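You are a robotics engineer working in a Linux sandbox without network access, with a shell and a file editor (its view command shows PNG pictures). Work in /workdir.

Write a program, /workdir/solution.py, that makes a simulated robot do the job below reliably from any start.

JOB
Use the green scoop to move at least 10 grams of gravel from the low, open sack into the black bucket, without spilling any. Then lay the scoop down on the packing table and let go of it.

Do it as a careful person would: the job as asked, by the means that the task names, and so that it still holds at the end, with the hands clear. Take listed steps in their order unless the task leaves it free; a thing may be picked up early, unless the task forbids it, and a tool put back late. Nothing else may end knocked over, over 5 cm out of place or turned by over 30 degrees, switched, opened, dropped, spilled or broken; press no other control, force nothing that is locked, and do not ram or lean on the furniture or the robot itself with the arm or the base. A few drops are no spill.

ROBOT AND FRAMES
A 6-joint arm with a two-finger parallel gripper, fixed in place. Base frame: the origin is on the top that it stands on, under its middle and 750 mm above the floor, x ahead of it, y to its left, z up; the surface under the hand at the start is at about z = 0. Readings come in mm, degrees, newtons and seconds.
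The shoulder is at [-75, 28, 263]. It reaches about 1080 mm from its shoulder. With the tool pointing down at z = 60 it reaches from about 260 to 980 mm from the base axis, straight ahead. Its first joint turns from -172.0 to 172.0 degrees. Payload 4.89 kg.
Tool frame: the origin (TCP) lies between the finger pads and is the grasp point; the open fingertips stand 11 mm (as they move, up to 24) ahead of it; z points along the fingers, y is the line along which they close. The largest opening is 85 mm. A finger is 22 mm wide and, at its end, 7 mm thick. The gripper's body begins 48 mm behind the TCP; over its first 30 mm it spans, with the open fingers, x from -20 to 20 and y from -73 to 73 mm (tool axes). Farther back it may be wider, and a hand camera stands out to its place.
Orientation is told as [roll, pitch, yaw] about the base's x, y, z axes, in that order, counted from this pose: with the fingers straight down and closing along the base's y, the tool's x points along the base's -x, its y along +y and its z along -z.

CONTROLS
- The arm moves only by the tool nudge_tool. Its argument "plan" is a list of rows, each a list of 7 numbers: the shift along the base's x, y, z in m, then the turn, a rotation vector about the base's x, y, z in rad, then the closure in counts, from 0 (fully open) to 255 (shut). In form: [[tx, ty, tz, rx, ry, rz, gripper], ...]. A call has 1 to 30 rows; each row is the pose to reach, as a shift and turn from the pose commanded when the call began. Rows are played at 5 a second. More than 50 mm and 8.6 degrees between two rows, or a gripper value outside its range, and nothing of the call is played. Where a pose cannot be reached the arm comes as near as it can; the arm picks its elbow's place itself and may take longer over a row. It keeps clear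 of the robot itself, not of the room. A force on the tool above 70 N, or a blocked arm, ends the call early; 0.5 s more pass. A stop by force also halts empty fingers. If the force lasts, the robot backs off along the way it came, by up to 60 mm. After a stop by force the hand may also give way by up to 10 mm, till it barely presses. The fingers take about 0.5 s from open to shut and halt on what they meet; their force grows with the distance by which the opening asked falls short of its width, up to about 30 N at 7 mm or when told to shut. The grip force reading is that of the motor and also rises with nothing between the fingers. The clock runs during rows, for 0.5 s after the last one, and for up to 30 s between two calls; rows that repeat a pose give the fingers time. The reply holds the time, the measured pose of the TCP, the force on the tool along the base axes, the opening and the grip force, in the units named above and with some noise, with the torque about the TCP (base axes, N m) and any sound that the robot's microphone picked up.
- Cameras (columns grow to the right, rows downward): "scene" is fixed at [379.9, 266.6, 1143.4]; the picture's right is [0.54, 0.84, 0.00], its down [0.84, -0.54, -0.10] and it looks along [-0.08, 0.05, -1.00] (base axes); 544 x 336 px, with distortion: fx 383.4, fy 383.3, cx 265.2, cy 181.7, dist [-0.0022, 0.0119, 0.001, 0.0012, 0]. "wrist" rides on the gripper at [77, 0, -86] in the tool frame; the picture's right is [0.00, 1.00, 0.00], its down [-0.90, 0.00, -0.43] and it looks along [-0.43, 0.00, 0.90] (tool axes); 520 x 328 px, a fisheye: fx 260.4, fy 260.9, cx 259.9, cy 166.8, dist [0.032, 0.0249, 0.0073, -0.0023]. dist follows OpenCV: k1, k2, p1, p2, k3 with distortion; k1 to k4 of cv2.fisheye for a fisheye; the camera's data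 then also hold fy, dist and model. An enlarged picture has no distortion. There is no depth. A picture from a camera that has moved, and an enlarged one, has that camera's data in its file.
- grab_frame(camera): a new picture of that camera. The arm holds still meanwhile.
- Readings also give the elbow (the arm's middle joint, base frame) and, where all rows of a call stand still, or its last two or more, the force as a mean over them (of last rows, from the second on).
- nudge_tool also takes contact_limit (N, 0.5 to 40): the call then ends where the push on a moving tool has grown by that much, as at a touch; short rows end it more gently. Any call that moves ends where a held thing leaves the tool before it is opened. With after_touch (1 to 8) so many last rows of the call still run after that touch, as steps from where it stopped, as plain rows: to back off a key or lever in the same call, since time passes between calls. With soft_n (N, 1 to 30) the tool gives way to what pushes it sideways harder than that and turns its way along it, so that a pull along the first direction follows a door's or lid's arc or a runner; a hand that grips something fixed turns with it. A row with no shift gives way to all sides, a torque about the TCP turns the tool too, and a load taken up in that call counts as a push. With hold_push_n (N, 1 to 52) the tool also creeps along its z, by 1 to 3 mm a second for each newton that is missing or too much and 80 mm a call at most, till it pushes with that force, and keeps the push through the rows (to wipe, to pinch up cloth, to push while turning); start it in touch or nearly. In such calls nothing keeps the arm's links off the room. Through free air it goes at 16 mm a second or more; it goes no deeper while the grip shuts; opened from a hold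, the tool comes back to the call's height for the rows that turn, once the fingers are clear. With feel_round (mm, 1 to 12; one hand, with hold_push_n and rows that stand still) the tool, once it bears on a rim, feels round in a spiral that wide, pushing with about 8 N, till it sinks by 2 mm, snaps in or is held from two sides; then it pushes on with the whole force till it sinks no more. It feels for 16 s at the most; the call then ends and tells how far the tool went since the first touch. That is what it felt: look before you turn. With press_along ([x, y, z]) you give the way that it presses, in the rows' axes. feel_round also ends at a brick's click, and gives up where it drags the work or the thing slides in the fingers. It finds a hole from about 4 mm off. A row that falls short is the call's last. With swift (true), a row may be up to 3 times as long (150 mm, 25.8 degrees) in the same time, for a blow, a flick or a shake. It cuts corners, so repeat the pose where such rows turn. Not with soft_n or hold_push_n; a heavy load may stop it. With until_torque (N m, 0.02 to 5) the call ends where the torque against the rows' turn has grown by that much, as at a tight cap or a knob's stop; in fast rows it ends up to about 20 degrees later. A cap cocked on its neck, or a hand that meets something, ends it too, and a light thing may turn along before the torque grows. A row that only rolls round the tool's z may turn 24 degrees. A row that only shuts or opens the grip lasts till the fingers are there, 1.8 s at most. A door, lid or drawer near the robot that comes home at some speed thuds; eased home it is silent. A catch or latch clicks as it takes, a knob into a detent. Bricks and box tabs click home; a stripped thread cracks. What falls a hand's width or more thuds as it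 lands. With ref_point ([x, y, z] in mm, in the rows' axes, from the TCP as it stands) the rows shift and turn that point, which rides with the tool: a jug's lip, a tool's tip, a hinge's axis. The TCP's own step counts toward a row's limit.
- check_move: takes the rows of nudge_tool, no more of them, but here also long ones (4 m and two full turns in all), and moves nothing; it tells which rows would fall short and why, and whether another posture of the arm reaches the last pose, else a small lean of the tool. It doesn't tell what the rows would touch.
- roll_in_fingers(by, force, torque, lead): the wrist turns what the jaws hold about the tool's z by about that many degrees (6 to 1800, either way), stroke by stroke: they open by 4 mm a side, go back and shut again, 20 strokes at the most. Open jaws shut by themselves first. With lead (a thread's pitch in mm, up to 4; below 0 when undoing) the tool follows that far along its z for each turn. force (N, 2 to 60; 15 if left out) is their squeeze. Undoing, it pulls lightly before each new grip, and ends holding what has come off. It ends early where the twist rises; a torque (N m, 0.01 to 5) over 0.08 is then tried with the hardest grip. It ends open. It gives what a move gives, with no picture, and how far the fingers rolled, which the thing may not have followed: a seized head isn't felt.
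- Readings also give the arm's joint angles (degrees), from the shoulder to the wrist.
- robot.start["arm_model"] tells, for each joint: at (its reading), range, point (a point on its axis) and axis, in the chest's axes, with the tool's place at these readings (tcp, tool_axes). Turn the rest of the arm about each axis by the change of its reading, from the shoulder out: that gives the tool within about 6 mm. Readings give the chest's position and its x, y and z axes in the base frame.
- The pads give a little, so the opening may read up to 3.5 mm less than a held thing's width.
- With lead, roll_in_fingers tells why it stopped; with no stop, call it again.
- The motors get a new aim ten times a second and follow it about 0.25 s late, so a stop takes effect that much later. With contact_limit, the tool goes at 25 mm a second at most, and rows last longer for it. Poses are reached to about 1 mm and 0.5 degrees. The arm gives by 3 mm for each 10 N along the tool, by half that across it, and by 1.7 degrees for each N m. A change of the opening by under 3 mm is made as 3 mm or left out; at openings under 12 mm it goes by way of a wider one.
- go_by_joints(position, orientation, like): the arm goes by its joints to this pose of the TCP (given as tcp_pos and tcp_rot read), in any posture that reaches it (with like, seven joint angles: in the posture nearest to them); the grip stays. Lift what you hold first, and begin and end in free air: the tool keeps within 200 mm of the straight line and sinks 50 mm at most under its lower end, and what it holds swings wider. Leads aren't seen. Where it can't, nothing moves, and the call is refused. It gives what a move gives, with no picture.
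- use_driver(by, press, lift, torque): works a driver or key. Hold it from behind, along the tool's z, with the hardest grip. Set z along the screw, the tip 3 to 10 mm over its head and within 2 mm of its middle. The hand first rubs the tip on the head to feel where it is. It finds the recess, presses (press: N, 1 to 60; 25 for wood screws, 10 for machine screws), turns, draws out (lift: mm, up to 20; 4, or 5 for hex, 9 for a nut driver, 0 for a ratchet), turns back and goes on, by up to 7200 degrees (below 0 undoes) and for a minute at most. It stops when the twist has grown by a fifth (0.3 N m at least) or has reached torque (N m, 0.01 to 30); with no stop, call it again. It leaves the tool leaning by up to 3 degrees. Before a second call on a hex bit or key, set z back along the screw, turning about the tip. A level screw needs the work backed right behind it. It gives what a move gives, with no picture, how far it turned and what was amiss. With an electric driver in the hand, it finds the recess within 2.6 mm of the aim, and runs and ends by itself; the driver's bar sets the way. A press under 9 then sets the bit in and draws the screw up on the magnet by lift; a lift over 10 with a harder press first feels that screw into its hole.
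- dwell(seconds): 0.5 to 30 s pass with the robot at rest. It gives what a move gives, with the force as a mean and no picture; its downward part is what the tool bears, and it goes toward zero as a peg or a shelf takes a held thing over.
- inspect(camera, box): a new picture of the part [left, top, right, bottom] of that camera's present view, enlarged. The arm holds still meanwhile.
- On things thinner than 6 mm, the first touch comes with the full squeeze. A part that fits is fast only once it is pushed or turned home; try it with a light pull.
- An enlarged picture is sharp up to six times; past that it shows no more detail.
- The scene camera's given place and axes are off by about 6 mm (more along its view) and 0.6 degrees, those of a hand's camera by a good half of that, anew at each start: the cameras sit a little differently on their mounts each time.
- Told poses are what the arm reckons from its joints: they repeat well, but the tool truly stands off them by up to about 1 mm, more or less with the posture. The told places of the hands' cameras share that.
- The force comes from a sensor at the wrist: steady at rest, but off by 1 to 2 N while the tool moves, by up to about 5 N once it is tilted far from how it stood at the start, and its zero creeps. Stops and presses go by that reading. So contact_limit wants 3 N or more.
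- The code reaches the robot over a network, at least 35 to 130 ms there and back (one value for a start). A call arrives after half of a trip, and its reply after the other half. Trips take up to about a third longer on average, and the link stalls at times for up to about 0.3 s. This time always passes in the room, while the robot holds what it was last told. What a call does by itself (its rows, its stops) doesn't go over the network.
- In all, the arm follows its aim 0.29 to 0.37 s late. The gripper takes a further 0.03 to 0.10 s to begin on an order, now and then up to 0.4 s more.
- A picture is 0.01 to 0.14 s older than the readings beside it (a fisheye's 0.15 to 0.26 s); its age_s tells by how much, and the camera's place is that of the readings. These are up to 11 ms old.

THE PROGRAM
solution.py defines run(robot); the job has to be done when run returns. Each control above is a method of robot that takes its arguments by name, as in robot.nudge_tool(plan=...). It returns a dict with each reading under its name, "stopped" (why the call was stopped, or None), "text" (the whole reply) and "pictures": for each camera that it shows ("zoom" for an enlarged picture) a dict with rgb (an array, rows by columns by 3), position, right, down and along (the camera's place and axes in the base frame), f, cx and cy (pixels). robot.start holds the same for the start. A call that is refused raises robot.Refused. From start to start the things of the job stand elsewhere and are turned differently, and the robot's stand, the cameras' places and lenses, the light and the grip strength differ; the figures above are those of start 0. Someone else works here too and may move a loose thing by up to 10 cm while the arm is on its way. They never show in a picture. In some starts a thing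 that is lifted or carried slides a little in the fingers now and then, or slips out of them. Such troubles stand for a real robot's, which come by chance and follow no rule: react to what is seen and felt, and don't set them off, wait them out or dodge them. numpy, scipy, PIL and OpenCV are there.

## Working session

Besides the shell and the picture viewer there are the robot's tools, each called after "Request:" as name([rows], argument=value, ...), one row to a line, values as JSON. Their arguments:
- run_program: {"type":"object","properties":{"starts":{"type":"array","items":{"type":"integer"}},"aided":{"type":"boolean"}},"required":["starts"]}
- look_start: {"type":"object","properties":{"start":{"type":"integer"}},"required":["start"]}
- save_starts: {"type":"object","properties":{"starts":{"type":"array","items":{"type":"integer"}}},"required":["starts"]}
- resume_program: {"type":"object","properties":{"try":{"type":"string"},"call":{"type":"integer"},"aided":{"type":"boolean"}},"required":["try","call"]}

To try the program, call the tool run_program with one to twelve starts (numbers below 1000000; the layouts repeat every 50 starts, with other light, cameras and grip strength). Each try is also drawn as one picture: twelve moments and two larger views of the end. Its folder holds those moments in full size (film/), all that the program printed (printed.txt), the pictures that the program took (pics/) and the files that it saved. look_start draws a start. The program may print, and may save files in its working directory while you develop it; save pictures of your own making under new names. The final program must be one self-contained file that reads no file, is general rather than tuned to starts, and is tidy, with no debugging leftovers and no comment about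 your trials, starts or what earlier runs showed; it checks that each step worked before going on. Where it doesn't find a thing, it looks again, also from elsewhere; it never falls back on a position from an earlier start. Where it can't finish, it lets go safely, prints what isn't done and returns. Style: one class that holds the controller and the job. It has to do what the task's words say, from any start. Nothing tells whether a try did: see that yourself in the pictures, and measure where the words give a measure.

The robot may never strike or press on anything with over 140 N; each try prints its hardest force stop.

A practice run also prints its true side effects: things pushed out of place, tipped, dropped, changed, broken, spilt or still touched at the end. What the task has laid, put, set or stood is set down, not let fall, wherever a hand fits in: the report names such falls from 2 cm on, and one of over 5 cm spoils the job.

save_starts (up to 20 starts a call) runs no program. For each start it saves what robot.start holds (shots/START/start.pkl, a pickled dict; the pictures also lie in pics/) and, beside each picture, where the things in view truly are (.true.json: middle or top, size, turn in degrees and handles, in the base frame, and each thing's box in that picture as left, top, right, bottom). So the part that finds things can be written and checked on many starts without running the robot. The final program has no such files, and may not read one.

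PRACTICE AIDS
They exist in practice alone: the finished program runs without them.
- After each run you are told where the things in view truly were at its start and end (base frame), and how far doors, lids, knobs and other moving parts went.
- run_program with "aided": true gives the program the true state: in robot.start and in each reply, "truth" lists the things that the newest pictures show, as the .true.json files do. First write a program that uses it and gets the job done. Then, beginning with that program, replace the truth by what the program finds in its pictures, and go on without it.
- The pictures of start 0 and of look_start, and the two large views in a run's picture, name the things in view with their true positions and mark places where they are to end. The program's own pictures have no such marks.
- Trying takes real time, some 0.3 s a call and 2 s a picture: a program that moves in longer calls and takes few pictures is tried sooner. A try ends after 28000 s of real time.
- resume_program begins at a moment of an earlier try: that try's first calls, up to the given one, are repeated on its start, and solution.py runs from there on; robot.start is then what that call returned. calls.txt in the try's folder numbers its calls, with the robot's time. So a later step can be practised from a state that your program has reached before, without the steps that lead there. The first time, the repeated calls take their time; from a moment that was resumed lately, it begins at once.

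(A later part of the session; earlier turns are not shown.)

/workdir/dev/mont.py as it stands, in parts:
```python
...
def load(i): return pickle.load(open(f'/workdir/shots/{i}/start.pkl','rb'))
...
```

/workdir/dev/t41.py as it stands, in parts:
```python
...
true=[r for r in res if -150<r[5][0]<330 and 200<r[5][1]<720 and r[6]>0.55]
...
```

```bash
cd /workdir && head -30 runs/035_start1029/trace.txt | cut -c1-220; cp dev/core.py dev/core_v7.py; cp dev/core.py solution.py; python3 -c "import solution" && python3 -m pyflakes solution.py 2>&1 | head
```

```text
  play  1.5 [601.9, 143.1, 425.3] [0.0, 0.0, 0.0] [0.0, 0.0, -0.2] [0.0, 0.01, 0.0] 85.1 0.0 clr 
bucket 1 True 0.52 [260.8 312.1 208. ]
  play survey 5.2 [290.6, 359.2, 399.8] [0.1, 20.2, 57.3] [0.4, 1.5, -0.2] [-0.23, 0.03, -0.03] 85.1 0.1 clr 
bucket 2 True 0.45 [263.8 321.1 208. ]
  play survey 8.2 [502.5, 439.3, 359.9] [-0.2, -9.9, 41.0] [-0.7, 0.2, 0.0] [-0.03, -0.08, 0.0] 85.1 0.1 clr 
  play survey 10.1 [554.9, 378.5, 359.6] [0.0, -9.9, 41.0] [0.2, -0.4, -0.2] [0.06, 0.02, 0.04] 85.1 0.1 clr 
DONE survey 10.1 () None load 0.0 delivered 0.0 lean 0.0 scoop None {'centre': array([578.7, 454. , 122. ]), 'back': np.float64(1.3941949128564262), 'half': array([ 99.3, 149. ])}
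scoop 5 [ 73.8 461.2  89.9] ([83.0, 482.0, 21.0], 90.0, 0)
  play take_scoop 14.7 [75.0, 522.5, 330.5] [-0.1, 20.1, 88.2] [0.1, 1.7, -0.5] [-0.27, -0.03, -0.02] 85.1 0.2 clr 158
bucket 6 True 0.33 [263.8 321.1 208. ]
scoop 6 [ 85.  479.   89.8] ([83.0, 482.0, 21.0], 90.0, 0)
  play take_scoop 19.7 [65.0, 502.8, 318.9] [0.0, 28.5, -13.6] [0.0, 0.1, -0.5] [-0.04, 0.01, -0.06] 62.0 0.1 clr 113
  play take_scoop 23.8 [51.0, 455.7, 164.1] [0.0, 35.0, -90.2] [-1.0, -1.5, 0.5] [0.16, -0.1, -0.05] 62.0 0.1 clr 45
scoop 7 [ 81.9 486.1  90. ] ([83.0, 482.0, 21.0], 90.0, 0)
  play take_scoop 26.1 [63.8, 466.3, 93.8] [0.0, 35.0, -90.2] [-0.9, -1.0, 0.3] [0.11, -0.1, -0.04] 62.0 0.0 clr 1
scoop 8 [ 82.3 488.   90. ] ([83.0, 482.0, 21.0], 90.0, 0)
  play take_scoop 29.1 [82.1, 441.9, 58.9] [0.0, 35.0, -90.2] [-0.4, -1.4, 0.5] [0.13, -0.04, 0.01] 62.0 0.1 clr 17
scoop 9 [ 82.2 485.9  89.7] ([83.0, 482.0, 21.0], 90.0, 0)
  play take_scoop 31.3 [81.9, 440.4, 33.6] [0.0, 35.0, -90.2] [-0.6, -2.4, 0.8] [0.24, -0.06, -0.02] 62.0 0.0 clr 13
  play take_scoop 33.0 [81.9, 440.3, 33.7] [0.0, 35.0, -90.2] [-0.6, -2.4, 0.8] [0.29, -0.02, -0.01] 35.6 23.1 clr 13
  play take_scoop 35.2 [63.0, 459.4, 94.0] [0.0, 35.0, -90.2] [-0.5, -1.4, -0.7] [0.17, -0.07, -0.03] 35.6 23.0 clr 8
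  play take_scoop 38.3 [56.2, 504.4, 338.3] [0.0, 34.9, -90.2] [-0.6, -1.3, -0.8] [0.17, -0.06, -0.03] 35.6 22.7 clr 28
track 11 take_scoop [-46.   0.  34.] 35.0 q 0.89 lip [ 56.5 676.6 306.5] pitch 0.0 c [ 56.1 550.6 326. ] ([57.0, 547.0, 326.0], 89.0, 1)
DONE take_scoop 38.3 () None load 0.0 delivered 0.0 lean 35.0 scoop [ 82.2 485.9  89.7] 
  play fill_scoop 41.5 [380.7, 488.0, 349.7] [0.0, 25.0, -113.6] [0.3, -1.1, -0.4] [0.14, 0.06, 0.1] 35.3 22.4 clr 143
track 12 fill_scoop [-53.4   0.   32.5] 45.7 q 0.95 lip [443.6 631.8 257.9] pitch 20.7 c [399.2 530.2 320.8] ([398.0, 527.0, 322.0], 66.0, 20)
bucket 12 False 0.0 [263.8 321.1 208. ]
gravel 12 True
  play fill_scoop 45.0 [514.7, 307.7, 317.7] [0.3, 45.6, -113.2] [-1.2, -2.0, -0.1] [0.19, -0.08, 0.03] 35.3 22.8 clr 69
  play dig 48.5 [503.4, 281.9, 326.9] [-0.1, 3.9, -113.4] [0.0, 0.3, -1.0] [-0.04, 0.01, 0.0] 35.3 23.1 clr 65
python3.13: No module named pyflakes
```

View /workdir/runs/035_start1029/film.png

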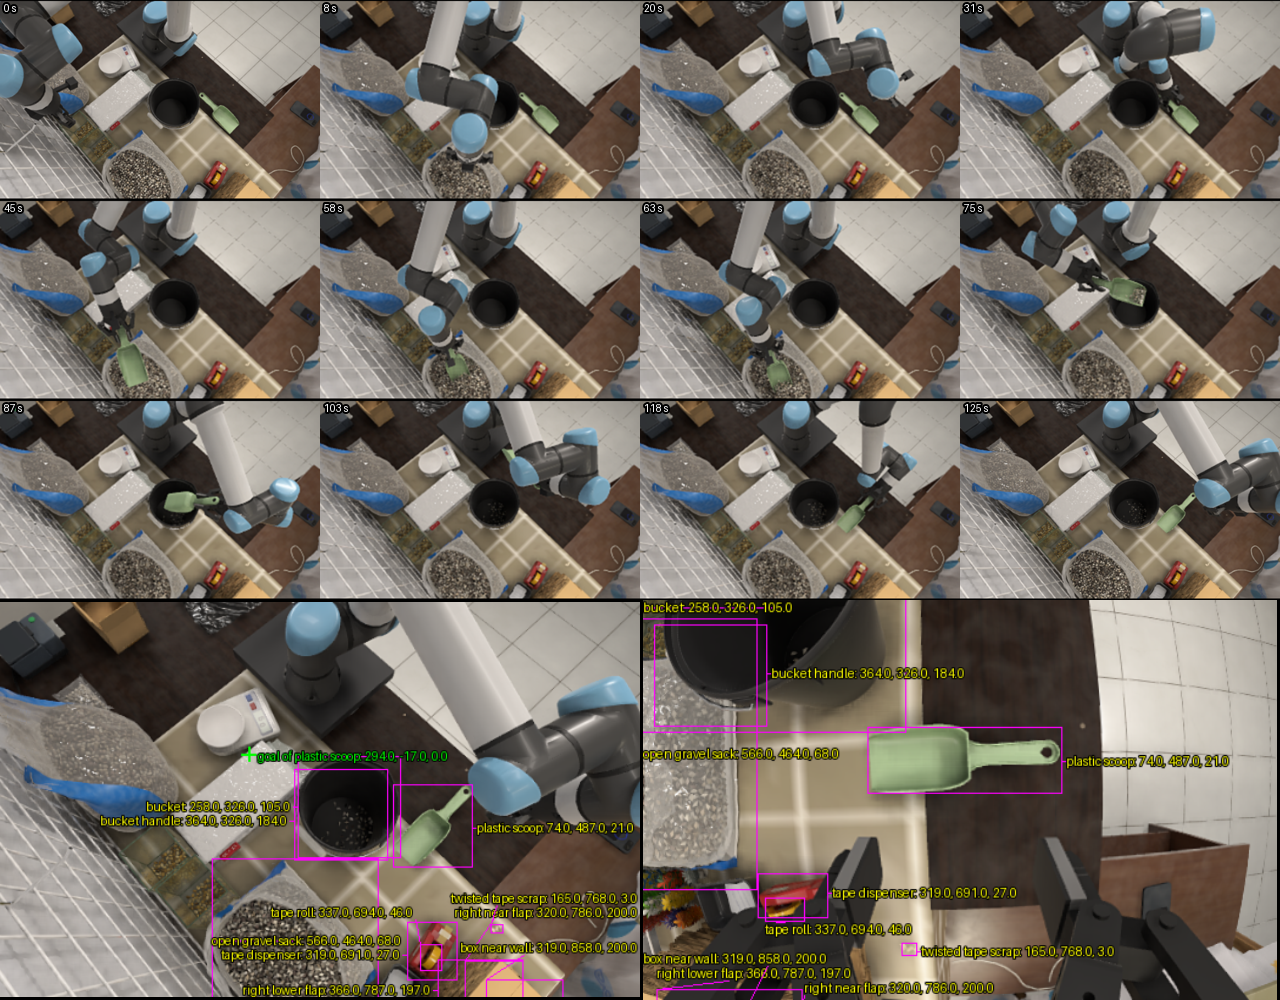

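```bash
cd /workdir && cmp dev/core.py solution.py && grep -n "truth\|open(\|pickle" solution.py; python3 - <<'EOF'
import json,glob
f=sorted(glob.glob('shots/29/**/*scene*.true.json',recursive=True))
print(f)
d=json.load(open(f[0]))
for t in (d if isinstance(d,list) else d.get('things',d)):
    if 'table' in str(t)[:80] or 'cloth' in str(t)[:80]: print(t)
EOF
```

```text
824:    def slide_into_open(self):
922:                self.slide_into_open()
['shots/29/pics/000_scene.true.json']
{'name': 'packing table top', 'top': [294.0, -18.0, 0.0], 'size': [1425.0, 828.0], 'yaw': -90.0}
```

Request:
run_program(starts=[40,41,42,43,44,45,46,47,48,49], aided=false)

```text
start 40: the program ran to its end; ended at 133 s after 83 calls; force stops 0; side effects: none; picture: runs/036_start40/film.png
truly, at the start (base frame, mm): plastic scoop middle [77.0, 514.0, 21.0], turned 163.0 degrees; open gravel sack middle [566.0, 464.0, 68.0], turned -90.0 degrees; bucket middle [300.0, 310.0, 105.0], turned -90.0 degrees; packing table top top [294.0, -17.0, 0.0], turned -90.0 degrees; small glass tank middle [628.0, 228.0, 83.0], turned -90.0 degrees; sack collar middle [659.0, 464.0, 166.0], its own corners [[567.0, 616.0, 131.0], [566.0, 314.0, 131.0], [694.0, 382.0, 226.0], [692.0, 564.0, 211.0]], 18% lying open; small glass tank middle [640.0, 113.0, 83.0], turned -90.0 degrees; bucket handle middle [194.0, 310.0, 184.0], turned to 93.0 degrees (shut 93.0, open -93.0); polythene bag middle [410.0, 86.0, 35.0]; polythene bag middle [404.0, 86.0, 32.0]; polythene bag middle [406.0, 90.0, 28.0]; polythene bag pack middle [407.0, 90.0, 20.0], turned -91.0 degrees; polythene bag pack middle [387.0, 103.0, 7.0], turned -91.0 degrees
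truly, at the end (base frame, mm): plastic scoop middle [76.0, 500.0, 21.0], turned 1.0 degrees; open gravel sack middle [566.0, 464.0, 68.0], turned -90.0 degrees; bucket middle [300.0, 310.0, 105.0], turned -90.0 degrees; packing table top top [294.0, -17.0, 0.0], turned -90.0 degrees; bucket handle middle [194.0, 310.0, 184.0], turned to 93.0 degrees (shut 93.0, open -93.0); right near flap middle [320.0, 786.0, 200.0], turned to 0.1 degrees (shut 90.0, open 0.0); right lower flap middle [366.0, 787.0, 197.0], turned to 0.0 degrees (shut 90.0, open 0.0); twisted tape scrap middle [165.0, 768.0, 3.0], turned -112.0 degrees; box near wall middle [319.0, 858.0, 200.0], turned to -0.0 degrees (shut 0.0, open 90.0); tape roll middle [337.0, 694.0, 46.0], turned to -0.0 degrees (shut 0.0, open 360.0); tape dispenser middle [319.0, 691.0, 27.0], turned -79.0 degrees
truly, parts that move: bucket handle turns from 93 (shut) to -93 (open) degrees: 93 at the start, 93 to 93 on the way, 93 at the end; right upper flap turns from 90 (shut) to 0 (open) degrees: 0.4 at the start, 0.4 to 0.4 on the way, 0.4 at the end; right lower flap turns from 90 (shut) to 0 (open) degrees: 0 at the start, 0 to 0 on the way, 0 at the end; right near flap turns from 90 (shut) to 0 (open) degrees: 0.1 at the start, 0.1 to 0.1 on the way, 0.1 at the end; right far flap turns from 90 (shut) to 0 (open) degrees: 0 at the start, 0 to 0 on the way, 0 at the end; box near wall turns from 0 (shut) to 90 (open) degrees: -0 at the start, -0 to -0 on the way, -0 at the end; tape roll turns from 0 (shut) to 360 (open) degrees: -0 at the start, -0 to -0 on the way, -0 at the end; left near flap turns from 90 (shut) to 0 (open) degrees: 0.1 at the start, 0.1 to 0.1 on the way, 0.1 at the end

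start 41: the program ran to its end; ended at 132 s after 85 calls; force stops 0; side effects: none; picture: runs/036_start41/film.png
truly, at the start (base frame, mm): plastic scoop middle [78.0, 588.0, 21.0], turned -60.0 degrees; open gravel sack middle [566.0, 464.0, 68.0], turned -90.0 degrees; bucket middle [300.0, 310.0, 105.0], turned -90.0 degrees; packing table top top [294.0, -17.0, 0.0], turned -90.0 degrees; bucket handle middle [194.0, 310.0, 184.0], turned to 93.0 degrees (shut 93.0, open -93.0); right near flap middle [320.0, 786.0, 200.0], turned to 0.1 degrees (shut 90.0, open 0.0)
truly, at the end (base frame, mm): plastic scoop middle [85.0, 544.0, 21.0], turned 2.0 degrees; open gravel sack middle [566.0, 464.0, 68.0], turned -90.0 degrees; bucket middle [300.0, 310.0, 105.0], turned -90.0 degrees; packing table top top [294.0, -17.0, 0.0], turned -90.0 degrees; right near flap middle [320.0, 786.0, 200.0], turned to 0.1 degrees (shut 90.0, open 0.0); bucket handle middle [194.0, 310.0, 184.0], turned to 93.0 degrees (shut 93.0, open -93.0); right lower flap middle [366.0, 787.0, 197.0], turned to 0.0 degrees (shut 90.0, open 0.0); box near wall middle [319.0, 858.0, 200.0], turned to -0.0 degrees (shut 0.0, open 90.0); twisted tape scrap middle [165.0, 768.0, 3.0], turned -112.0 degrees; tape roll middle [337.0, 694.0, 46.0], turned to -0.0 degrees (shut 0.0, open 360.0); tape dispenser middle [319.0, 691.0, 27.0], turned -79.0 degrees; top flat box middle [365.0, 858.0, 197.0], turned -89.0 degrees; left near flap middle [318.0, 930.0, 200.0], turned to 0.1 degrees (shut 90.0, open 0.0); flat cardboard box middle [423.0, 855.0, 192.0], turned -91.0 degrees; flat cardboard box middle [420.0, 858.0, 186.0], turned -89.0 degrees; flat cardboard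 box middle [418.0, 858.0, 179.0], turned -90.0 degrees
truly, parts that move: bucket handle turns from 93 (shut) to -93 (open) degrees: 93 at the start, 93 to 93 on the way, 93 at the end; right near flap turns from 90 (shut) to 0 (open) degrees: 0.1 at the start, 0.1 to 0.1 on the way, 0.1 at the end; right upper flap turns from 90 (shut) to 0 (open) degrees: 0.4 at the start, 0.4 to 0.4 on the way, 0.4 at the end; right lower flap turns from 90 (shut) to 0 (open) degrees: 0 at the start, 0 to 0 on the way, 0 at the end; right far flap turns from 90 (shut) to 0 (open) degrees: 0 at the start, 0 to 0 on the way, 0 at the end; box near wall turns from 0 (shut) to 90 (open) degrees: -0 at the start, -0 to -0 on the way, -0 at the end; tape roll turns from 0 (shut) to 360 (open) degrees: -0 at the start, -0 to -0 on the way, -0 at the end; left near flap turns from 90 (shut) to 0 (open) degrees: 0.1 at the start, 0.1 to 0.1 on the way, 0.1 at the end

start 42: the program ran to its end; ended at 126 s after 84 calls; force stops 0; side effects: none; picture: runs/036_start42/film.png
truly, at the start (base frame, mm): plastic scoop middle [65.0, 492.0, 21.0], turned 117.0 degrees; open gravel sack middle [566.0, 413.0, 68.0], turned -90.0 degrees; bucket middle [300.0, 260.0, 105.0], turned -90.0 degrees; packing table top top [294.0, -68.0, 0.0], turned -90.0 degrees; bucket handle middle [194.0, 260.0, 184.0], turned to 93.0 degrees (shut 93.0, open -93.0)
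truly, at the end (base frame, mm): plastic scoop middle [72.0, 503.0, 21.0], turned 0.0 degrees; open gravel sack middle [566.0, 413.0, 68.0], turned -90.0 degrees; bucket middle [300.0, 260.0, 105.0], turned -90.0 degrees; packing table top top [294.0, -68.0, 0.0], turned -90.0 degrees; right near flap middle [320.0, 736.0, 200.0], turned to 0.1 degrees (shut 90.0, open 0.0); bucket handle middle [194.0, 260.0, 184.0], turned to 93.0 degrees (shut 93.0, open -93.0); right lower flap middle [366.0, 737.0, 197.0], turned to 0.0 degrees (shut 90.0, open 0.0); box near wall middle [319.0, 808.0, 200.0], turned to -0.0 degrees (shut 0.0, open 90.0); twisted tape scrap middle [165.0, 718.0, 3.0], turned -112.0 degrees; tape roll middle [337.0, 644.0, 46.0], turned to -0.0 degrees (shut 0.0, open 360.0); tape dispenser middle [319.0, 641.0, 27.0], turned -79.0 degrees; top flat box middle [365.0, 808.0, 197.0], turned -89.0 degrees; left near flap middle [319.0, 880.0, 200.0], turned to 0.1 degrees (shut 90.0, open 0.0); flat cardboard box middle [423.0, 805.0, 192.0], turned -91.0 degrees; flat cardboard box middle [420.0, 808.0, 186.0], turned -89.0 degrees; flat cardboard box middle [418.0, 808.0, 179.0], turned -90.0 degrees
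truly, parts that move: bucket handle turns from 93 (shut) to -93 (open) degrees: 93 at the start, 93 to 93 on the way, 93 at the end; right upper flap turns from 90 (shut) to 0 (open) degrees: 0.4 at the start, 0.4 to 0.4 on the way, 0.4 at the end; right lower flap turns from 90 (shut) to 0 (open) degrees: 0 at the start, 0 to 0 on the way, 0 at the end; right near flap turns from 90 (shut) to 0 (open) degrees: 0.1 at the start, 0.1 to 0.1 on the way, 0.1 at the end; right far flap turns from 90 (shut) to 0 (open) degrees: 0 at the start, 0 to 0 on the way, 0 at the end; box near wall turns from 0 (shut) to 90 (open) degrees: -0 at the start, -0 to -0 on the way, -0 at the end; tape roll turns from 0 (shut) to 360 (open) degrees: -0 at the start, -0 to -0 on the way, -0 at the end; left near flap turns from 90 (shut) to 0 (open) degrees: 0.1 at the start, 0.1 to 0.1 on the way, 0.1 at the end

start 43: the program ran to its end; ended at 150 s after 108 calls; force stops 0; side effects: none; picture: runs/036_start43/film.png
truly, at the start (base frame, mm): plastic scoop middle [25.0, 461.0, 21.0], turned -65.0 degrees; open gravel sack middle [566.0, 414.0, 68.0], turned -90.0 degrees; bucket middle [300.0, 260.0, 105.0], turned -90.0 degrees; packing table top top [294.0, -67.0, 0.0], turned -90.0 degrees; small glass tank middle [640.0, 63.0, 83.0], turned -90.0 degrees; small glass tank middle [628.0, 178.0, 83.0], turned -90.0 degrees; sewn gravel sack middle [586.0, -219.0, 195.0], turned -97.0 degrees; polythene bag middle [410.0, 36.0, 35.0]; polythene bag middle [404.0, 36.0, 32.0]; polythene bag middle [406.0, 40.0, 28.0]; polythene bag pack middle [407.0, 40.0, 20.0], turned -91.0 degrees; polythene bag pack middle [387.0, 53.0, 7.0], turned -91.0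 degrees; sack collar middle [659.0, 414.0, 166.0], its own corners [[567.0, 566.0, 131.0], [566.0, 264.0, 131.0], [694.0, 332.0, 226.0], [692.0, 514.0, 211.0]], 18% lying open
truly, at the end (base frame, mm): plastic scoop middle [73.0, 412.0, 21.0], turned 0.0 degrees; open gravel sack middle [566.0, 414.0, 68.0], turned -90.0 degrees; bucket middle [300.0, 260.0, 105.0], turned -90.0 degrees; packing table top top [294.0, -67.0, 0.0], turned -90.0 degrees; bucket handle middle [194.0, 260.0, 184.0], turned to 93.0 degrees (shut 93.0, open -93.0); right near flap middle [320.0, 736.0, 200.0], turned to 0.1 degrees (shut 90.0, open 0.0); right lower flap middle [366.0, 737.0, 197.0], turned to 0.0 degrees (shut 90.0, open 0.0); twisted tape scrap middle [165.0, 718.0, 3.0], turned -112.0 degrees; tape roll middle [337.0, 644.0, 46.0], turned to -0.0 degrees (shut 0.0, open 360.0); tape dispenser middle [319.0, 641.0, 27.0], turned -79.0 degrees; box near wall middle [319.0, 808.0, 200.0], turned to -0.0 degrees (shut 0.0, open 90.0)
truly, parts that move: bucket handle turns from 93 (shut) to -93 (open) degrees: 93 at the start, 93 to 93 on the way, 93 at the end; right upper flap turns from 90 (shut) to 0 (open) degrees: 0.4 at the start, 0.4 to 0.4 on the way, 0.4 at the end; right lower flap turns from 90 (shut) to 0 (open) degrees: 0 at the start, 0 to 0 on the way, 0 at the end; right near flap turns from 90 (shut) to 0 (open) degrees: 0.1 at the start, 0.1 to 0.1 on the way, 0.1 at the end; right far flap turns from 90 (shut) to 0 (open) degrees: 0 at the start, 0 to 0 on the way, 0 at the end; box near wall turns from 0 (shut) to 90 (open) degrees: -0 at the start, -0 to -0 on the way, -0 at the end; tape roll turns from 0 (shut) to 360 (open) degrees: -0 at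 the start, -0 to -0 on the way, -0 at the end; on/off key slides from 0 (shut) to 2 (open) mm: -0 at the start, -0 to -0 on the way, -0 at the end
Trouble: the scoop has left the fingers.

start 44: the program ran to its end; ended at 126 s after 85 calls; force stops 0; side effects: none; picture: runs/036_start44/film.png
truly, at the start (base frame, mm): plastic scoop middle [142.0, 603.0, 21.0], turned 10.0 degrees; open gravel sack middle [566.0, 513.0, 68.0], turned -90.0 degrees; bucket middle [300.0, 360.0, 105.0], turned -90.0 degrees; packing table top top [294.0, 32.0, 0.0], turned -90.0 degrees; bucket handle middle [194.0, 360.0, 184.0], turned to 93.0 degrees (shut 93.0, open -93.0)
truly, at the end (base frame, mm): plastic scoop middle [130.0, 580.0, 21.0], turned 3.0 degrees; open gravel sack middle [566.0, 513.0, 68.0], turned -90.0 degrees; bucket middle [300.0, 360.0, 105.0], turned -90.0 degrees; packing table top top [294.0, 32.0, 0.0], turned -90.0 degrees; right near flap middle [320.0, 836.0, 200.0], turned to 0.1 degrees (shut 90.0, open 0.0); bucket handle middle [194.0, 360.0, 184.0], turned to 93.0 degrees (shut 93.0, open -93.0); right lower flap middle [366.0, 837.0, 197.0], turned to 0.0 degrees (shut 90.0, open 0.0); box near wall middle [319.0, 908.0, 200.0], turned to -0.0 degrees (shut 0.0, open 90.0); tape roll middle [337.0, 744.0, 46.0], turned to -0.0 degrees (shut 0.0, open 360.0); tape dispenser middle [319.0, 741.0, 27.0], turned -79.0 degrees; twisted tape scrap middle [165.0, 818.0, 3.0], turned -112.0 degrees; left near flap middle [319.0, 980.0, 200.0], turned to 0.1 degrees (shut 90.0, open 0.0); flat cardboard box middle [423.0, 905.0, 192.0], turned -91.0 degrees; flat cardboard box middle [420.0, 908.0, 186.0], turned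 -89.0 degrees; flat cardboard box middle [418.0, 908.0, 179.0], turned -90.0 degrees; flat cardboard box middle [415.0, 904.0, 167.0], turned -90.0 degrees
truly, parts that move: bucket handle turns from 93 (shut) to -93 (open) degrees: 93 at the start, 93 to 93 on the way, 93 at the end; right upper flap turns from 90 (shut) to 0 (open) degrees: 0.4 at the start, 0.4 to 0.4 on the way, 0.4 at the end; right lower flap turns from 90 (shut) to 0 (open) degrees: 0 at the start, 0 to 0 on the way, 0 at the end; right near flap turns from 90 (shut) to 0 (open) degrees: 0.1 at the start, 0.1 to 0.1 on the way, 0.1 at the end; right far flap turns from 90 (shut) to 0 (open) degrees: 0 at the start, 0 to 0 on the way, 0 at the end; box near wall turns from 0 (shut) to 90 (open) degrees: -0 at the start, -0 to -0 on the way, -0 at the end; tape roll turns from 0 (shut) to 360 (open) degrees: -0 at the start, -0 to -0 on the way, -0 at the end; left near flap turns from 90 (shut) to 0 (open) degrees: 0.1 at the start, 0.1 to 0.1 on the way, 0.1 at the end

start 45: the program ran to its end; ended at 139 s after 96 calls; force stops 0; side effects: none; picture: runs/036_start45/film.png
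truly, at the start (base frame, mm): plastic scoop middle [294.0, 211.0, 21.0], turned -150.0 degrees; open gravel sack middle [728.0, -72.0, 68.0], turned -135.0 degrees; bucket middle [431.0, 7.0, 105.0], turned -135.0 degrees; packing table top top [196.0, -220.0, 0.0], turned -135.0 degrees; sack collar middle [794.0, -138.0, 166.0], its own corners [[836.0, 35.0, 131.0], [622.0, -178.0, 131.0], [761.0, -221.0, 226.0], [888.0, -90.0, 211.0]], 18% lying open; small glass tank middle [605.0, -283.0, 83.0], turned -135.0 degrees; small glass tank middle [533.0, -373.0, 83.0], turned -135.0 degrees; bucket handle middle [356.0, 82.0, 184.0], turned to 93.0 degrees (shut 93.0, open -93.0)
truly, at the end (base frame, mm): plastic scoop middle [328.0, 227.0, 21.0], turned -43.0 degrees; open gravel sack middle [728.0, -72.0, 68.0], turned -135.0 degrees; bucket middle [431.0, 7.0, 105.0], turned -135.0 degrees; packing table top top [196.0, -220.0, 0.0], turned -135.0 degrees; bucket handle middle [357.0, 82.0, 184.0], turned to 93.0 degrees (shut 93.0, open -93.0); right near flap middle [782.0, 330.0, 200.0], turned to 0.1 degrees (shut 90.0, open 0.0); tape roll middle [729.0, 253.0, 46.0], turned to -0.0 degrees (shut 0.0, open 360.0)
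truly, parts that move: bucket handle turns from 93 (shut) to -93 (open) degrees: 93 at the start, 93 to 93 on the way, 93 at the end; right upper flap turns from 90 (shut) to 0 (open) degrees: 0.4 at the start, 0.4 to 0.4 on the way, 0.4 at the end; right lower flap turns from 90 (shut) to 0 (open) degrees: 0 at the start, 0 to 0 on the way, 0 at the end; right near flap turns from 90 (shut) to 0 (open) degrees: 0.1 at the start, 0.1 to 0.1 on the way, 0.1 at the end; right far flap turns from 90 (shut) to 0 (open) degrees: 0 at the start, 0 to 0 on the way, 0 at the end; tape roll turns from 0 (shut) to 360 (open) degrees: -0 at the start, -0 to -0 on the way, -0 at the end

start 46: the program ran to its end; ended at 132 s after 85 calls; force stops 0; side effects: none; picture: runs/036_start46/film.png
truly, at the start (base frame, mm): plastic scoop middle [170.0, 651.0, 21.0], turned 90.0 degrees; open gravel sack middle [566.0, 513.0, 68.0], turned -90.0 degrees; bucket middle [247.0, 368.0, 105.0], turned 92.0 degrees; packing table top top [294.0, 32.0, 0.0], turned -90.0 degrees; bucket handle middle [353.0, 372.0, 184.0], turned to 93.0 degrees (shut 93.0, open -93.0); sack collar middle [659.0, 514.0, 166.0], its own corners [[567.0, 666.0, 131.0], [566.0, 364.0, 131.0], [694.0, 432.0, 226.0], [692.0, 613.0, 211.0]], 18% lying open
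truly, at the end (base frame, mm): plastic scoop middle [134.0, 582.0, 21.0], turned 1.0 degrees; open gravel sack middle [566.0, 513.0, 68.0], turned -90.0 degrees; bucket middle [247.0, 368.0, 105.0], turned 92.0 degrees; right near flap middle [320.0, 836.0, 200.0], turned to 0.1 degrees (shut 90.0, open 0.0); right lower flap middle [366.0, 837.0, 197.0], turned to 0.0 degrees (shut 90.0, open 0.0); box near wall middle [319.0, 908.0, 200.0], turned to -0.0 degrees (shut 0.0, open 90.0); tape roll middle [337.0, 744.0, 46.0], turned to -0.0 degrees (shut 0.0, open 360.0); tape dispenser middle [319.0, 741.0, 27.0], turned -79.0 degrees; twisted tape scrap middle [165.0, 818.0, 3.0], turned -112.0 degrees; bucket handle middle [353.0, 372.0, 184.0], turned to 93.0 degrees (shut 93.0, open -93.0); left near flap middle [319.0, 980.0, 200.0], turned to 0.1 degrees (shut 90.0, open 0.0); flat cardboard box middle [423.0, 905.0, 192.0], turned -91.0 degrees; flat cardboard box middle [420.0, 908.0, 186.0], turned -89.0 degrees; flat cardboard box middle [418.0, 908.0, 179.0], turned -90.0 degrees; flat cardboard box middle [415.0, 904.0, 167.0], turned -90.0 degrees; flat cardboard box middle [417.0, 907.0, 173.0], turned -89.0 degrees
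truly, parts that move: bucket handle turns from 93 (shut) to -93 (open) degrees: 93 at the start, 93 to 93 on the way, 93 at the end; right upper flap turns from 90 (shut) to 0 (open) degrees: 0.4 at the start, 0.4 to 0.4 on the way, 0.4 at the end; right lower flap turns from 90 (shut) to 0 (open) degrees: 0 at the start, 0 to 0 on the way, 0 at the end; right near flap turns from 90 (shut) to 0 (open) degrees: 0.1 at the start, 0.1 to 0.1 on the way, 0.1 at the end; right far flap turns from 90 (shut) to 0 (open) degrees: 0 at the start, 0 to 0 on the way, 0 at the end; box near wall turns from 0 (shut) to 90 (open) degrees: -0 at the start, -0 to -0 on the way, -0 at the end; tape roll turns from 0 (shut) to 360 (open) degrees: -0 at the start, -0 to -0 on the way, -0 at the end; left near flap turns from 90 (shut) to 0 (open) degrees: 0.1 at the start, 0.1 to 0.1 on the way, 0.1 at the end

start 47: the program ran to its end; ended at 552 s after 3103 calls; force stops 0; side effects: spilled 11 ml or g; spilled 11 ml, and the words allow no drop; something was spilt; picture: runs/036_start47/film.png
truly, at the start (base frame, mm): plastic scoop middle [486.0, -42.0, 21.0], turned -151.0 degrees; open gravel sack middle [364.0, -566.0, 68.0], turned -180.0 degrees; bucket middle [210.0, -300.0, 105.0], turned -180.0 degrees; packing table top top [-117.0, -294.0, 0.0], turned 180.0 degrees; sack collar middle [364.0, -659.0, 166.0], its own corners [[516.0, -567.0, 131.0], [214.0, -566.0, 131.0], [282.0, -694.0, 226.0], [464.0, -692.0, 211.0]], 18% lying open; small glass tank middle [128.0, -628.0, 83.0], turned 180.0 degrees; bucket handle middle [210.0, -194.0, 184.0], turned to 93.0 degrees (shut 93.0, open -93.0); right upper flap middle [688.0, -482.0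, 200.0], turned to 0.4 degrees (shut 90.0, open 0.0); right far flap middle [688.0, -528.0, 197.0], turned to 0.0 degrees (shut 90.0, open 0.0)
truly, at the end (base frame, mm): plastic scoop middle [444.0, -82.0, 22.0], turned -90.0 degrees; open gravel sack middle [364.0, -566.0, 68.0], turned -180.0 degrees; bucket middle [210.0, -300.0, 105.0], turned -180.0 degrees; packing table top top [-117.0, -294.0, 0.0], turned 180.0 degrees; right near flap middle [686.0, -320.0, 200.0], turned to 0.1 degrees (shut 90.0, open 0.0); bucket handle middle [210.0, -194.0, 184.0], turned to 93.0 degrees (shut 93.0, open -93.0); right lower flap middle [687.0, -366.0, 197.0], turned to 0.0 degrees (shut 90.0, open 0.0); box near wall middle [758.0, -319.0, 200.0], turned to -0.0 degrees (shut 0.0, open 90.0); twisted tape scrap middle [668.0, -165.0, 3.0], turned 158.0 degrees; tape roll middle [594.0, -337.0, 46.0], turned to -0.0 degrees (shut 0.0, open 360.0); tape dispenser middle [591.0, -319.0, 27.0], turned -169.0 degrees; flat cardboard box middle [755.0, -423.0, 192.0], turned 179.0 degrees; flat cardboard box middle [758.0, -420.0, 186.0], turned -179.0 degrees; flat cardboard box middle [758.0, -418.0, 179.0], turned -180.0 degrees; flat cardboard box middle [754.0, -415.0, 167.0], turned 180.0 degrees; flat cardboard box middle [758.0, -417.0, 173.0], turned -179.0 degrees
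truly, parts that move: bucket handle turns from 93 (shut) to -93 (open) degrees: 93 at the start, 93 to 93 on the way, 93 at the end; right upper flap turns from 90 (shut) to 0 (open) degrees: 0.4 at the start, 0.4 to 0.4 on the way, 0.4 at the end; right far flap turns from 90 (shut) to 0 (open) degrees: 0 at the start, 0 to 0 on the way, 0 at the end; right lower flap turns from 90 (shut) to 0 (open) degrees: 0 at the start, 0 to 0 on the way, 0 at the end; right near flap turns from 90 (shut) to 0 (open) degrees: 0.1 at the start, 0.1 to 0.1 on the way, 0.1 at the end; box near wall turns from 0 (shut) to 90 (open) degrees: -0 at the start, -0 to -0 on the way, -0 at the end; tape roll turns from 0 (shut) to 360 (open) degrees: -0 at the start, -0 to -0 on the way, -0 at the end; left near flap turns from 90 (shut) to 0 (open) degrees: 0.1 at the start, 0.1 to 0.1 on the way, 0.1 at the end
Trouble: the arm cannot tip the scoop over the bucket.
Trouble: the arm cannot tip the scoop over the bucket.
Trouble: the arm cannot tip the scoop over the bucket.
Trouble: the arm cannot tip the scoop over the bucket.
Trouble: the arm cannot tip the scoop over the bucket.
Trouble: the arm cannot tip the scoop over the bucket.
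Trouble: the arm cannot tip the scoop over the bucket.
Trouble: the arm cannot tip the scoop over the bucket.
Not done: less than 10 g of gravel was seen in the bucket.
Not done: a load did not reach the bucket and may have been spilt.

start 48: the program ran to its end; ended at 169 s after 97 calls; force stops 0; side effects: none; picture: runs/036_start48/film.png
truly, at the start (base frame, mm): plastic scoop middle [37.0, 338.0, 21.0], turned 47.0 degrees; open gravel sack middle [566.0, 463.0, 68.0], turned -90.0 degrees; bucket middle [300.0, 310.0, 105.0], turned -90.0 degrees; packing table top top [294.0, -18.0, 0.0], turned -90.0 degrees; right near flap middle [320.0, 786.0, 200.0], turned to 0.1 degrees (shut 90.0, open 0.0); right lower flap middle [366.0, 787.0, 197.0], turned to 0.0 degrees (shut 90.0, open 0.0); bucket handle middle [194.0, 310.0, 184.0], turned to 93.0 degrees (shut 93.0, open -93.0); box near wall middle [319.0, 858.0, 200.0], turned to -0.0 degrees (shut 0.0, open 90.0); top flat box middle [365.0, 858.0, 197.0], turned -89.0 degrees; right upper flap middle [482.0, 788.0, 200.0], turned to 0.4 degrees (shut 90.0, open 0.0); tape roll middle [337.0, 694.0, 46.0], turned to -0.0 degrees (shut 0.0, open 360.0); flat cardboard box middle [423.0, 855.0, 192.0], turned -91.0 degrees; flat cardboard box middle [420.0, 858.0, 186.0], turned -89.0 degrees; flat cardboard box middle [418.0, 858.0, 179.0], turned -90.0 degrees; flat cardboard box middle [417.0, 857.0, 173.0], turned -89.0 degrees; flat cardboard box middle [415.0, 854.0, 167.0], turned -90.0 degrees
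truly, at the end (base frame, mm): plastic scoop middle [80.0, 395.0, 21.0], turned 2.0 degrees; open gravel sack middle [566.0, 463.0, 68.0], turned -90.0 degrees; bucket middle [300.0, 310.0, 105.0], turned -90.0 degrees; packing table top top [294.0, -18.0, 0.0], turned -90.0 degrees; bucket handle middle [194.0, 310.0, 184.0], turned to 93.0 degrees (shut 93.0, open -93.0); right near flap middle [320.0, 786.0, 200.0], turned to 0.1 degrees (shut 90.0, open 0.0); tape roll middle [337.0, 694.0, 46.0], turned to -0.0 degrees (shut 0.0, open 360.0)
truly, parts that move: right near flap turns from 90 (shut) to 0 (open) degrees: 0.1 at the start, 0.1 to 0.1 on the way, 0.1 at the end; right lower flap turns from 90 (shut) to 0 (open) degrees: 0 at the start, 0 to 0 on the way, 0 at the end; bucket handle turns from 93 (shut) to -93 (open) degrees: 93 at the start, 93 to 93 on the way, 93 at the end; box near wall turns from 0 (shut) to 90 (open) degrees: -0 at the start, -0 to -0 on the way, -0 at the end; right upper flap turns from 90 (shut) to 0 (open) degrees: 0.4 at the start, 0.4 to 0.4 on the way, 0.4 at the end; tape roll turns from 0 (shut) to 360 (open) degrees: -0 at the start, -0 to -0 on the way, -0 at the end; right far flap turns from 90 (shut) to 0 (open) degrees: 0 at the start, 0 to 0 on the way, 0 at the end; box upper wall turns from 0 (shut) to 90 (open) degrees: 0 at the start, 0 to 0 on the way, 0 at the end

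start 49: the program ran to its end; ended at 131 s after 85 calls; force stops 0; side effects: none; picture: runs/036_start49/film.png
truly, at the start (base frame, mm): plastic scoop middle [158.0, 499.0, 21.0], turned 11.0 degrees; open gravel sack middle [566.0, 413.0, 68.0], turned -90.0 degrees; bucket middle [300.0, 260.0, 105.0], turned -90.0 degrees; packing table top top [294.0, -68.0, 0.0], turned -90.0 degrees; bucket handle middle [194.0, 260.0, 184.0], turned to 93.0 degrees (shut 93.0, open -93.0); sack collar middle [659.0, 414.0, 166.0], its own corners [[567.0, 566.0, 131.0], [566.0, 264.0, 131.0], [694.0, 332.0, 226.0], [692.0, 513.0, 211.0]], 18% lying open; right lower flap middle [366.0, 737.0, 197.0], turned to 0.0 degrees (shut 90.0, open 0.0); right near flap middle [320.0, 736.0, 200.0], turned to 0.1 degrees (shut 90.0, open 0.0); right upper flap middle [482.0, 738.0, 200.0], turned to 0.4 degrees (shut 90.0, open 0.0); right far flap middle [528.0, 738.0, 197.0], turned to 0.0 degrees (shut 90.0, open 0.0); tape roll middle [337.0, 644.0, 46.0], turned to -0.0 degrees (shut 0.0, open 360.0); flat cardboard box middle [423.0, 805.0, 192.0], turned -91.0 degrees; box near wall middle [319.0, 808.0, 200.0], turned to -0.0 degrees (shut 0.0, open 90.0)
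truly, at the end (base frame, mm): plastic scoop middle [175.0, 495.0, 21.0], turned 2.0 degrees; open gravel sack middle [566.0, 413.0, 68.0], turned -90.0 degrees; bucket middle [300.0, 260.0, 105.0], turned -90.0 degrees; packing table top top [294.0, -68.0, 0.0], turned -90.0 degrees; right near flap middle [320.0, 736.0, 200.0], turned to 0.1 degrees (shut 90.0, open 0.0); right lower flap middle [366.0, 737.0, 197.0], turned to 0.0 degrees (shut 90.0, open 0.0); box near wall middle [319.0, 808.0, 200.0], turned to -0.0 degrees (shut 0.0, open 90.0); bucket handle middle [194.0, 260.0, 184.0], turned to 93.0 degrees (shut 93.0, open -93.0); tape roll middle [337.0, 644.0, 46.0], turned to -0.0 degrees (shut 0.0, open 360.0); tape dispenser middle [319.0, 641.0, 27.0], turned -79.0 degrees; twisted tape scrap middle [165.0, 718.0, 3.0], turned -112.0 degrees; right upper flap middle [482.0, 738.0, 200.0], turned to 0.4 degrees (shut 90.0, open 0.0); flat cardboard box middle [423.0, 805.0, 192.0], turned -91.0 degrees; flat cardboard box middle [420.0, 808.0, 186.0], turned -89.0 degrees; flat cardboard box middle [418.0, 808.0, 179.0], turned -90.0 degrees; left near flap middle [319.0, 880.0, 200.0], turned to 0.1 degrees (shut 90.0, open 0.0)
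truly, parts that move: bucket handle turns from 93 (shut) to -93 (open) degrees: 93 at the start, 93 to 93 on the way, 93 at the end; right lower flap turns from 90 (shut) to 0 (open) degrees: 0 at the start, 0 to 0 on the way, 0 at the end; right near flap turns from 90 (shut) to 0 (open) degrees: 0.1 at the start, 0.1 to 0.1 on the way, 0.1 at the end; right upper flap turns from 90 (shut) to 0 (open) degrees: 0.4 at the start, 0.4 to 0.4 on the way, 0.4 at the end; right far flap turns from 90 (shut) to 0 (open) degrees: 0 at the start, 0 to 0 on the way, 0 at the end; tape roll turns from 0 (shut) to 360 (open) degrees: -0 at the start, -0 to -0 on the way, -0 at the end; box near wall turns from 0 (shut) to 90 (open) degrees: -0 at the start, -0 to -0 on the way, -0 at the end; left near flap turns from 90 (shut) to 0 (open) degrees: 0.1 at the start, 0.1 to 0.1 on the way, 0.1 at the end
```

```bash
cd /workdir && cmp dev/core.py solution.py; ls runs/036_start47 runs/036_start47/pics | head -80; head -c 5000 runs/036_start47/calls.txt
```

```text
runs/036_start47:
calls.txt
film
film.png
pics
printed.txt
solution.py

runs/036_start47/pics:
000_scene.json
000_scene.png
000_wrist.json
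000_wrist.png
002_scene.json
002_scene.png
003_wrist.json
003_wrist.png
006_wrist.json
006_wrist.png
010_wrist.json
010_wrist.png
013_wrist.json
013_wrist.png
014_scene.json
014_scene.png
017_wrist.json
017_wrist.png
018_scene.json
018_scene.png
022_wrist.json
022_wrist.png
025_wrist.json
025_wrist.png
027_wrist.json
027_wrist.png
031_wrist.json
031_wrist.png
035_wrist.json
035_wrist.png
040_wrist.json
040_wrist.png
045_wrist.json
045_wrist.png
050_wrist.json
050_wrist.png
053_wrist.json
053_wrist.png
055_wrist.json
055_wrist.png
058_wrist.json
058_wrist.png
060_wrist.json
060_wrist.png
1218_wrist.json
1218_wrist.png
1601_wrist.json
1601_wrist.png
1983_wrist.json
1983_wrist.png
2365_wrist.json
2365_wrist.png
2747_wrist.json
2747_wrist.png
3128_wrist.json
3128_wrist.png
3130_wrist.json
3130_wrist.png
3135_wrist.json
3135_wrist.png
3140_wrist.json
3140_wrist.png
3142_wrist.json
3142_wrist.png
3144_wrist.json
3144_wrist.png
3149_wrist.json
3149_wrist.png
3150_scene.json
3150_scene.png
448_wrist.json
1 1.6 s nudge_tool
2 1.7 s grab_frame
3 1.8 s grab_frame
4 2.1 s check_move
5 5.3 s nudge_tool
6 5.5 s grab_frame
7 5.9 s check_move
8 8.3 s nudge_tool
9 8.4 s grab_frame
10 8.5 s check_move
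11 10.4 s nudge_tool
12 10.5 s grab_frame
13 11.0 s grab_frame
14 11.2 s check_move
15 15.3 s nudge_tool
16 15.4 s grab_frame
17 15.6 s grab_frame
18 16.2 s check_move
19 16.4 s check_move
20 19.4 s nudge_tool
21 19.5 s grab_frame
22 21.9 s nudge_tool
23 22.0 s grab_frame
24 24.5 s nudge_tool
25 24.6 s grab_frame
26 26.8 s nudge_tool
27 28.6 s nudge_tool
28 28.8 s grab_frame
29 31.1 s nudge_tool
30 34.3 s nudge_tool
31 34.4 s grab_frame
32 34.6 s check_move
33 39.2 s nudge_tool
34 43.9 s nudge_tool
35 44.0 s grab_frame
36 44.2 s check_move
37 47.6 s nudge_tool
38 51.3 s nudge_tool
39 51.4 s grab_frame
40 53.5 s nudge_tool
41 58.3 s nudge_tool
42 61.9 s nudge_tool
43 62.0 s grab_frame
44 65.2 s nudge_tool
45 65.3 s grab_frame
46 68.0 s nudge_tool
47 68.1 s grab_frame
48 71.2 s nudge_tool
49 71.3 s grab_frame
50 75.0 s nudge_tool
51 75.1 s grab_frame
52 75.4 s check_move
53 75.5 s check_move
54 75.7 s check_move
55 75.8 s check_move
56 75.9 s check_move
57 76.1 s check_move
58 76.2 s check_move
59 76.3 s check_move
60 76.5 s check_move
61 76.6 s check_move
62 76.8 s check_move
63 76.9 s check_move
64 77.0 s check_move
65 77.2 s check_move
66 77.3 s check_move
67 77.4 s check_move
68 77.6 s check_move
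69 77.7 s check_move
70 77.8 s check_move
71 78.0 s check_move
72 78.1 s check_move
73 78.2 s check_move
74 78.4 s check_move
75 78.5 s check_move
76 78.6 s check_move
77 78.8 s check_move
78 78.9 s check_move
79 79.0 s check_move
80 79.2 s check_move
81 79.3 s check_move
82 79.5 s check_move
83 79.6 s check_move
84 79.7 s check_move
85 79.9 s check_move
86 80.0 s check_move
87 80.1 s check_move
88 80.3 s check_move
89 80.4 s check_move
90 80.7 s check_move
91 80.8 s check_move
92 80.9 s check_move
93 81.1 s check_move
94 81.2 s check_move
95 81.3 s check_move
96 81.5 s check_move
97 81.6 s check_move
98 81.7 s check_move
99 81.9 s check_move
100 82.0 s check_move
101 82.1 s check_move
102 82.3 s check_move
103 82.4 s check_move
104 82.5 s check_move
105 82.7 s check_move
106 82.8 s check_move
107 82.9 s check_move
108 83.1 s check_move
109 83.2 s check_move
110 83.3 s check_move
111 83.5 s check_move
112 83.6 s check_move
113 83.7 s check_move
114 83.8 s check_move
115 84.0 s check_move
116 84.1 s check_move
117 84.2 s check_move
118 84.4 s check_move
119 84.5 s check_move
120 84.7 s check_move
121 84.8 s check_move
122 85.0 s check_move
123 85.1 s check_move
124 85.2 s check_move
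125 85.4 s check_move
126 85.5 s check_move
127 85.7 s check_move
128 85.8 s check_move
129 85.9 s check_move
130 86.0 s check_move
131 86.2 s check_move
132 86.3 s check_move
133 86.5 s check_move
134 86.6 s check_move
135 86.7 s check_move
136 86.9 s check_move
137 87.0 s check_move
138 87.1 s check_move
139 87.3 s check_move
140 87.4 s check_move
141 87.5 s check_move
142 87.7 s check_move
143 87.8 s check_move
144 87.9 s check_move
145 88.1 s check_move
146 88.2 s check_move
147 88.3 s check_move
148 88.5 s check_move
149 88.6 s check_move
150 88.7 s check_move
151 88.9 s check_move
152 89.0 s check_move
153 89.1 s check_move
154 89.3 s check_move
155 89.4 s check_move
156 89.5 s check_move
157 89.7 s check_move
158 89.8 s check_move
159 90.0 s check_move
160 90.1 s check_move
161 90.4 s check_move
162 90.5 s check_move
163 90.7 s check_move
164 90.9 s check_move
165 91.1 s check_move
166 91.2 s check_move
167 91.3 s check_move
168 91.5 s check_move
169 91.6 s check_move
170 91.7 s check_move
171 91.9 s check_move
172 92.0 s check_move
173 92.1 s check_move
174 92.3 s check_move
175 92.4 s check_move
176 92.5 s check_move
177 92.7 s check_move
178 92.8 s check_move
179 92.9 s check_move
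180 93.1 s check_move
181 93.2 s check_move
182 93.3 s check_move
183 93.5 s check_move
184 93.6 s check_move
185 93.7 s check_move
186 93.9 s check_move
187 94.0 s check_move
188 94.1 s check_move
189 94.3 s check_move
190 94.4 s check_move
191 94.5 s check_move
192 94.7 s check_move
193 94.8 s check_move
194 94.9 s check_move
195 95.1 s check_move
196 95.2 s check_move
197 95.3 s check_move
198 95.5 s check_move
199 95.6 s check_move
200 95.8 s check_move
201 95.9 s check_move
202 96.1 s check_move
203 96.2 s check_move
204 96.4 s check_move
205 96.5 s check_move
206 96.6 s check_move
207 96.8 s check_move
208 96.9 s check_move
209 97.0 s check_move
210 97.2 s check_move
211 97.3 s check_move
212 97.5 s check_move
213 97.6 s check_move
214 97.7 s check_move
215 97.9 s check_move
216 98.0 s check_move
217 98.1 s check_move
218 98.3 s check_move
219 98.4 s check_move
220 98.5 s check_move
221 98.7 s check_move
222 98.8 s check_move
223 98.9 s check_move
224 99.1 s check_move
225 99.2 s check_move
226 99.4 s check_move
227 99.5 s check_move
228 99.6 s check_move
229 99.8 s check_move
230 99.9 s check_move
231 100.0 s check_move
232 100.2 s check_move
233 100.3 s 
```

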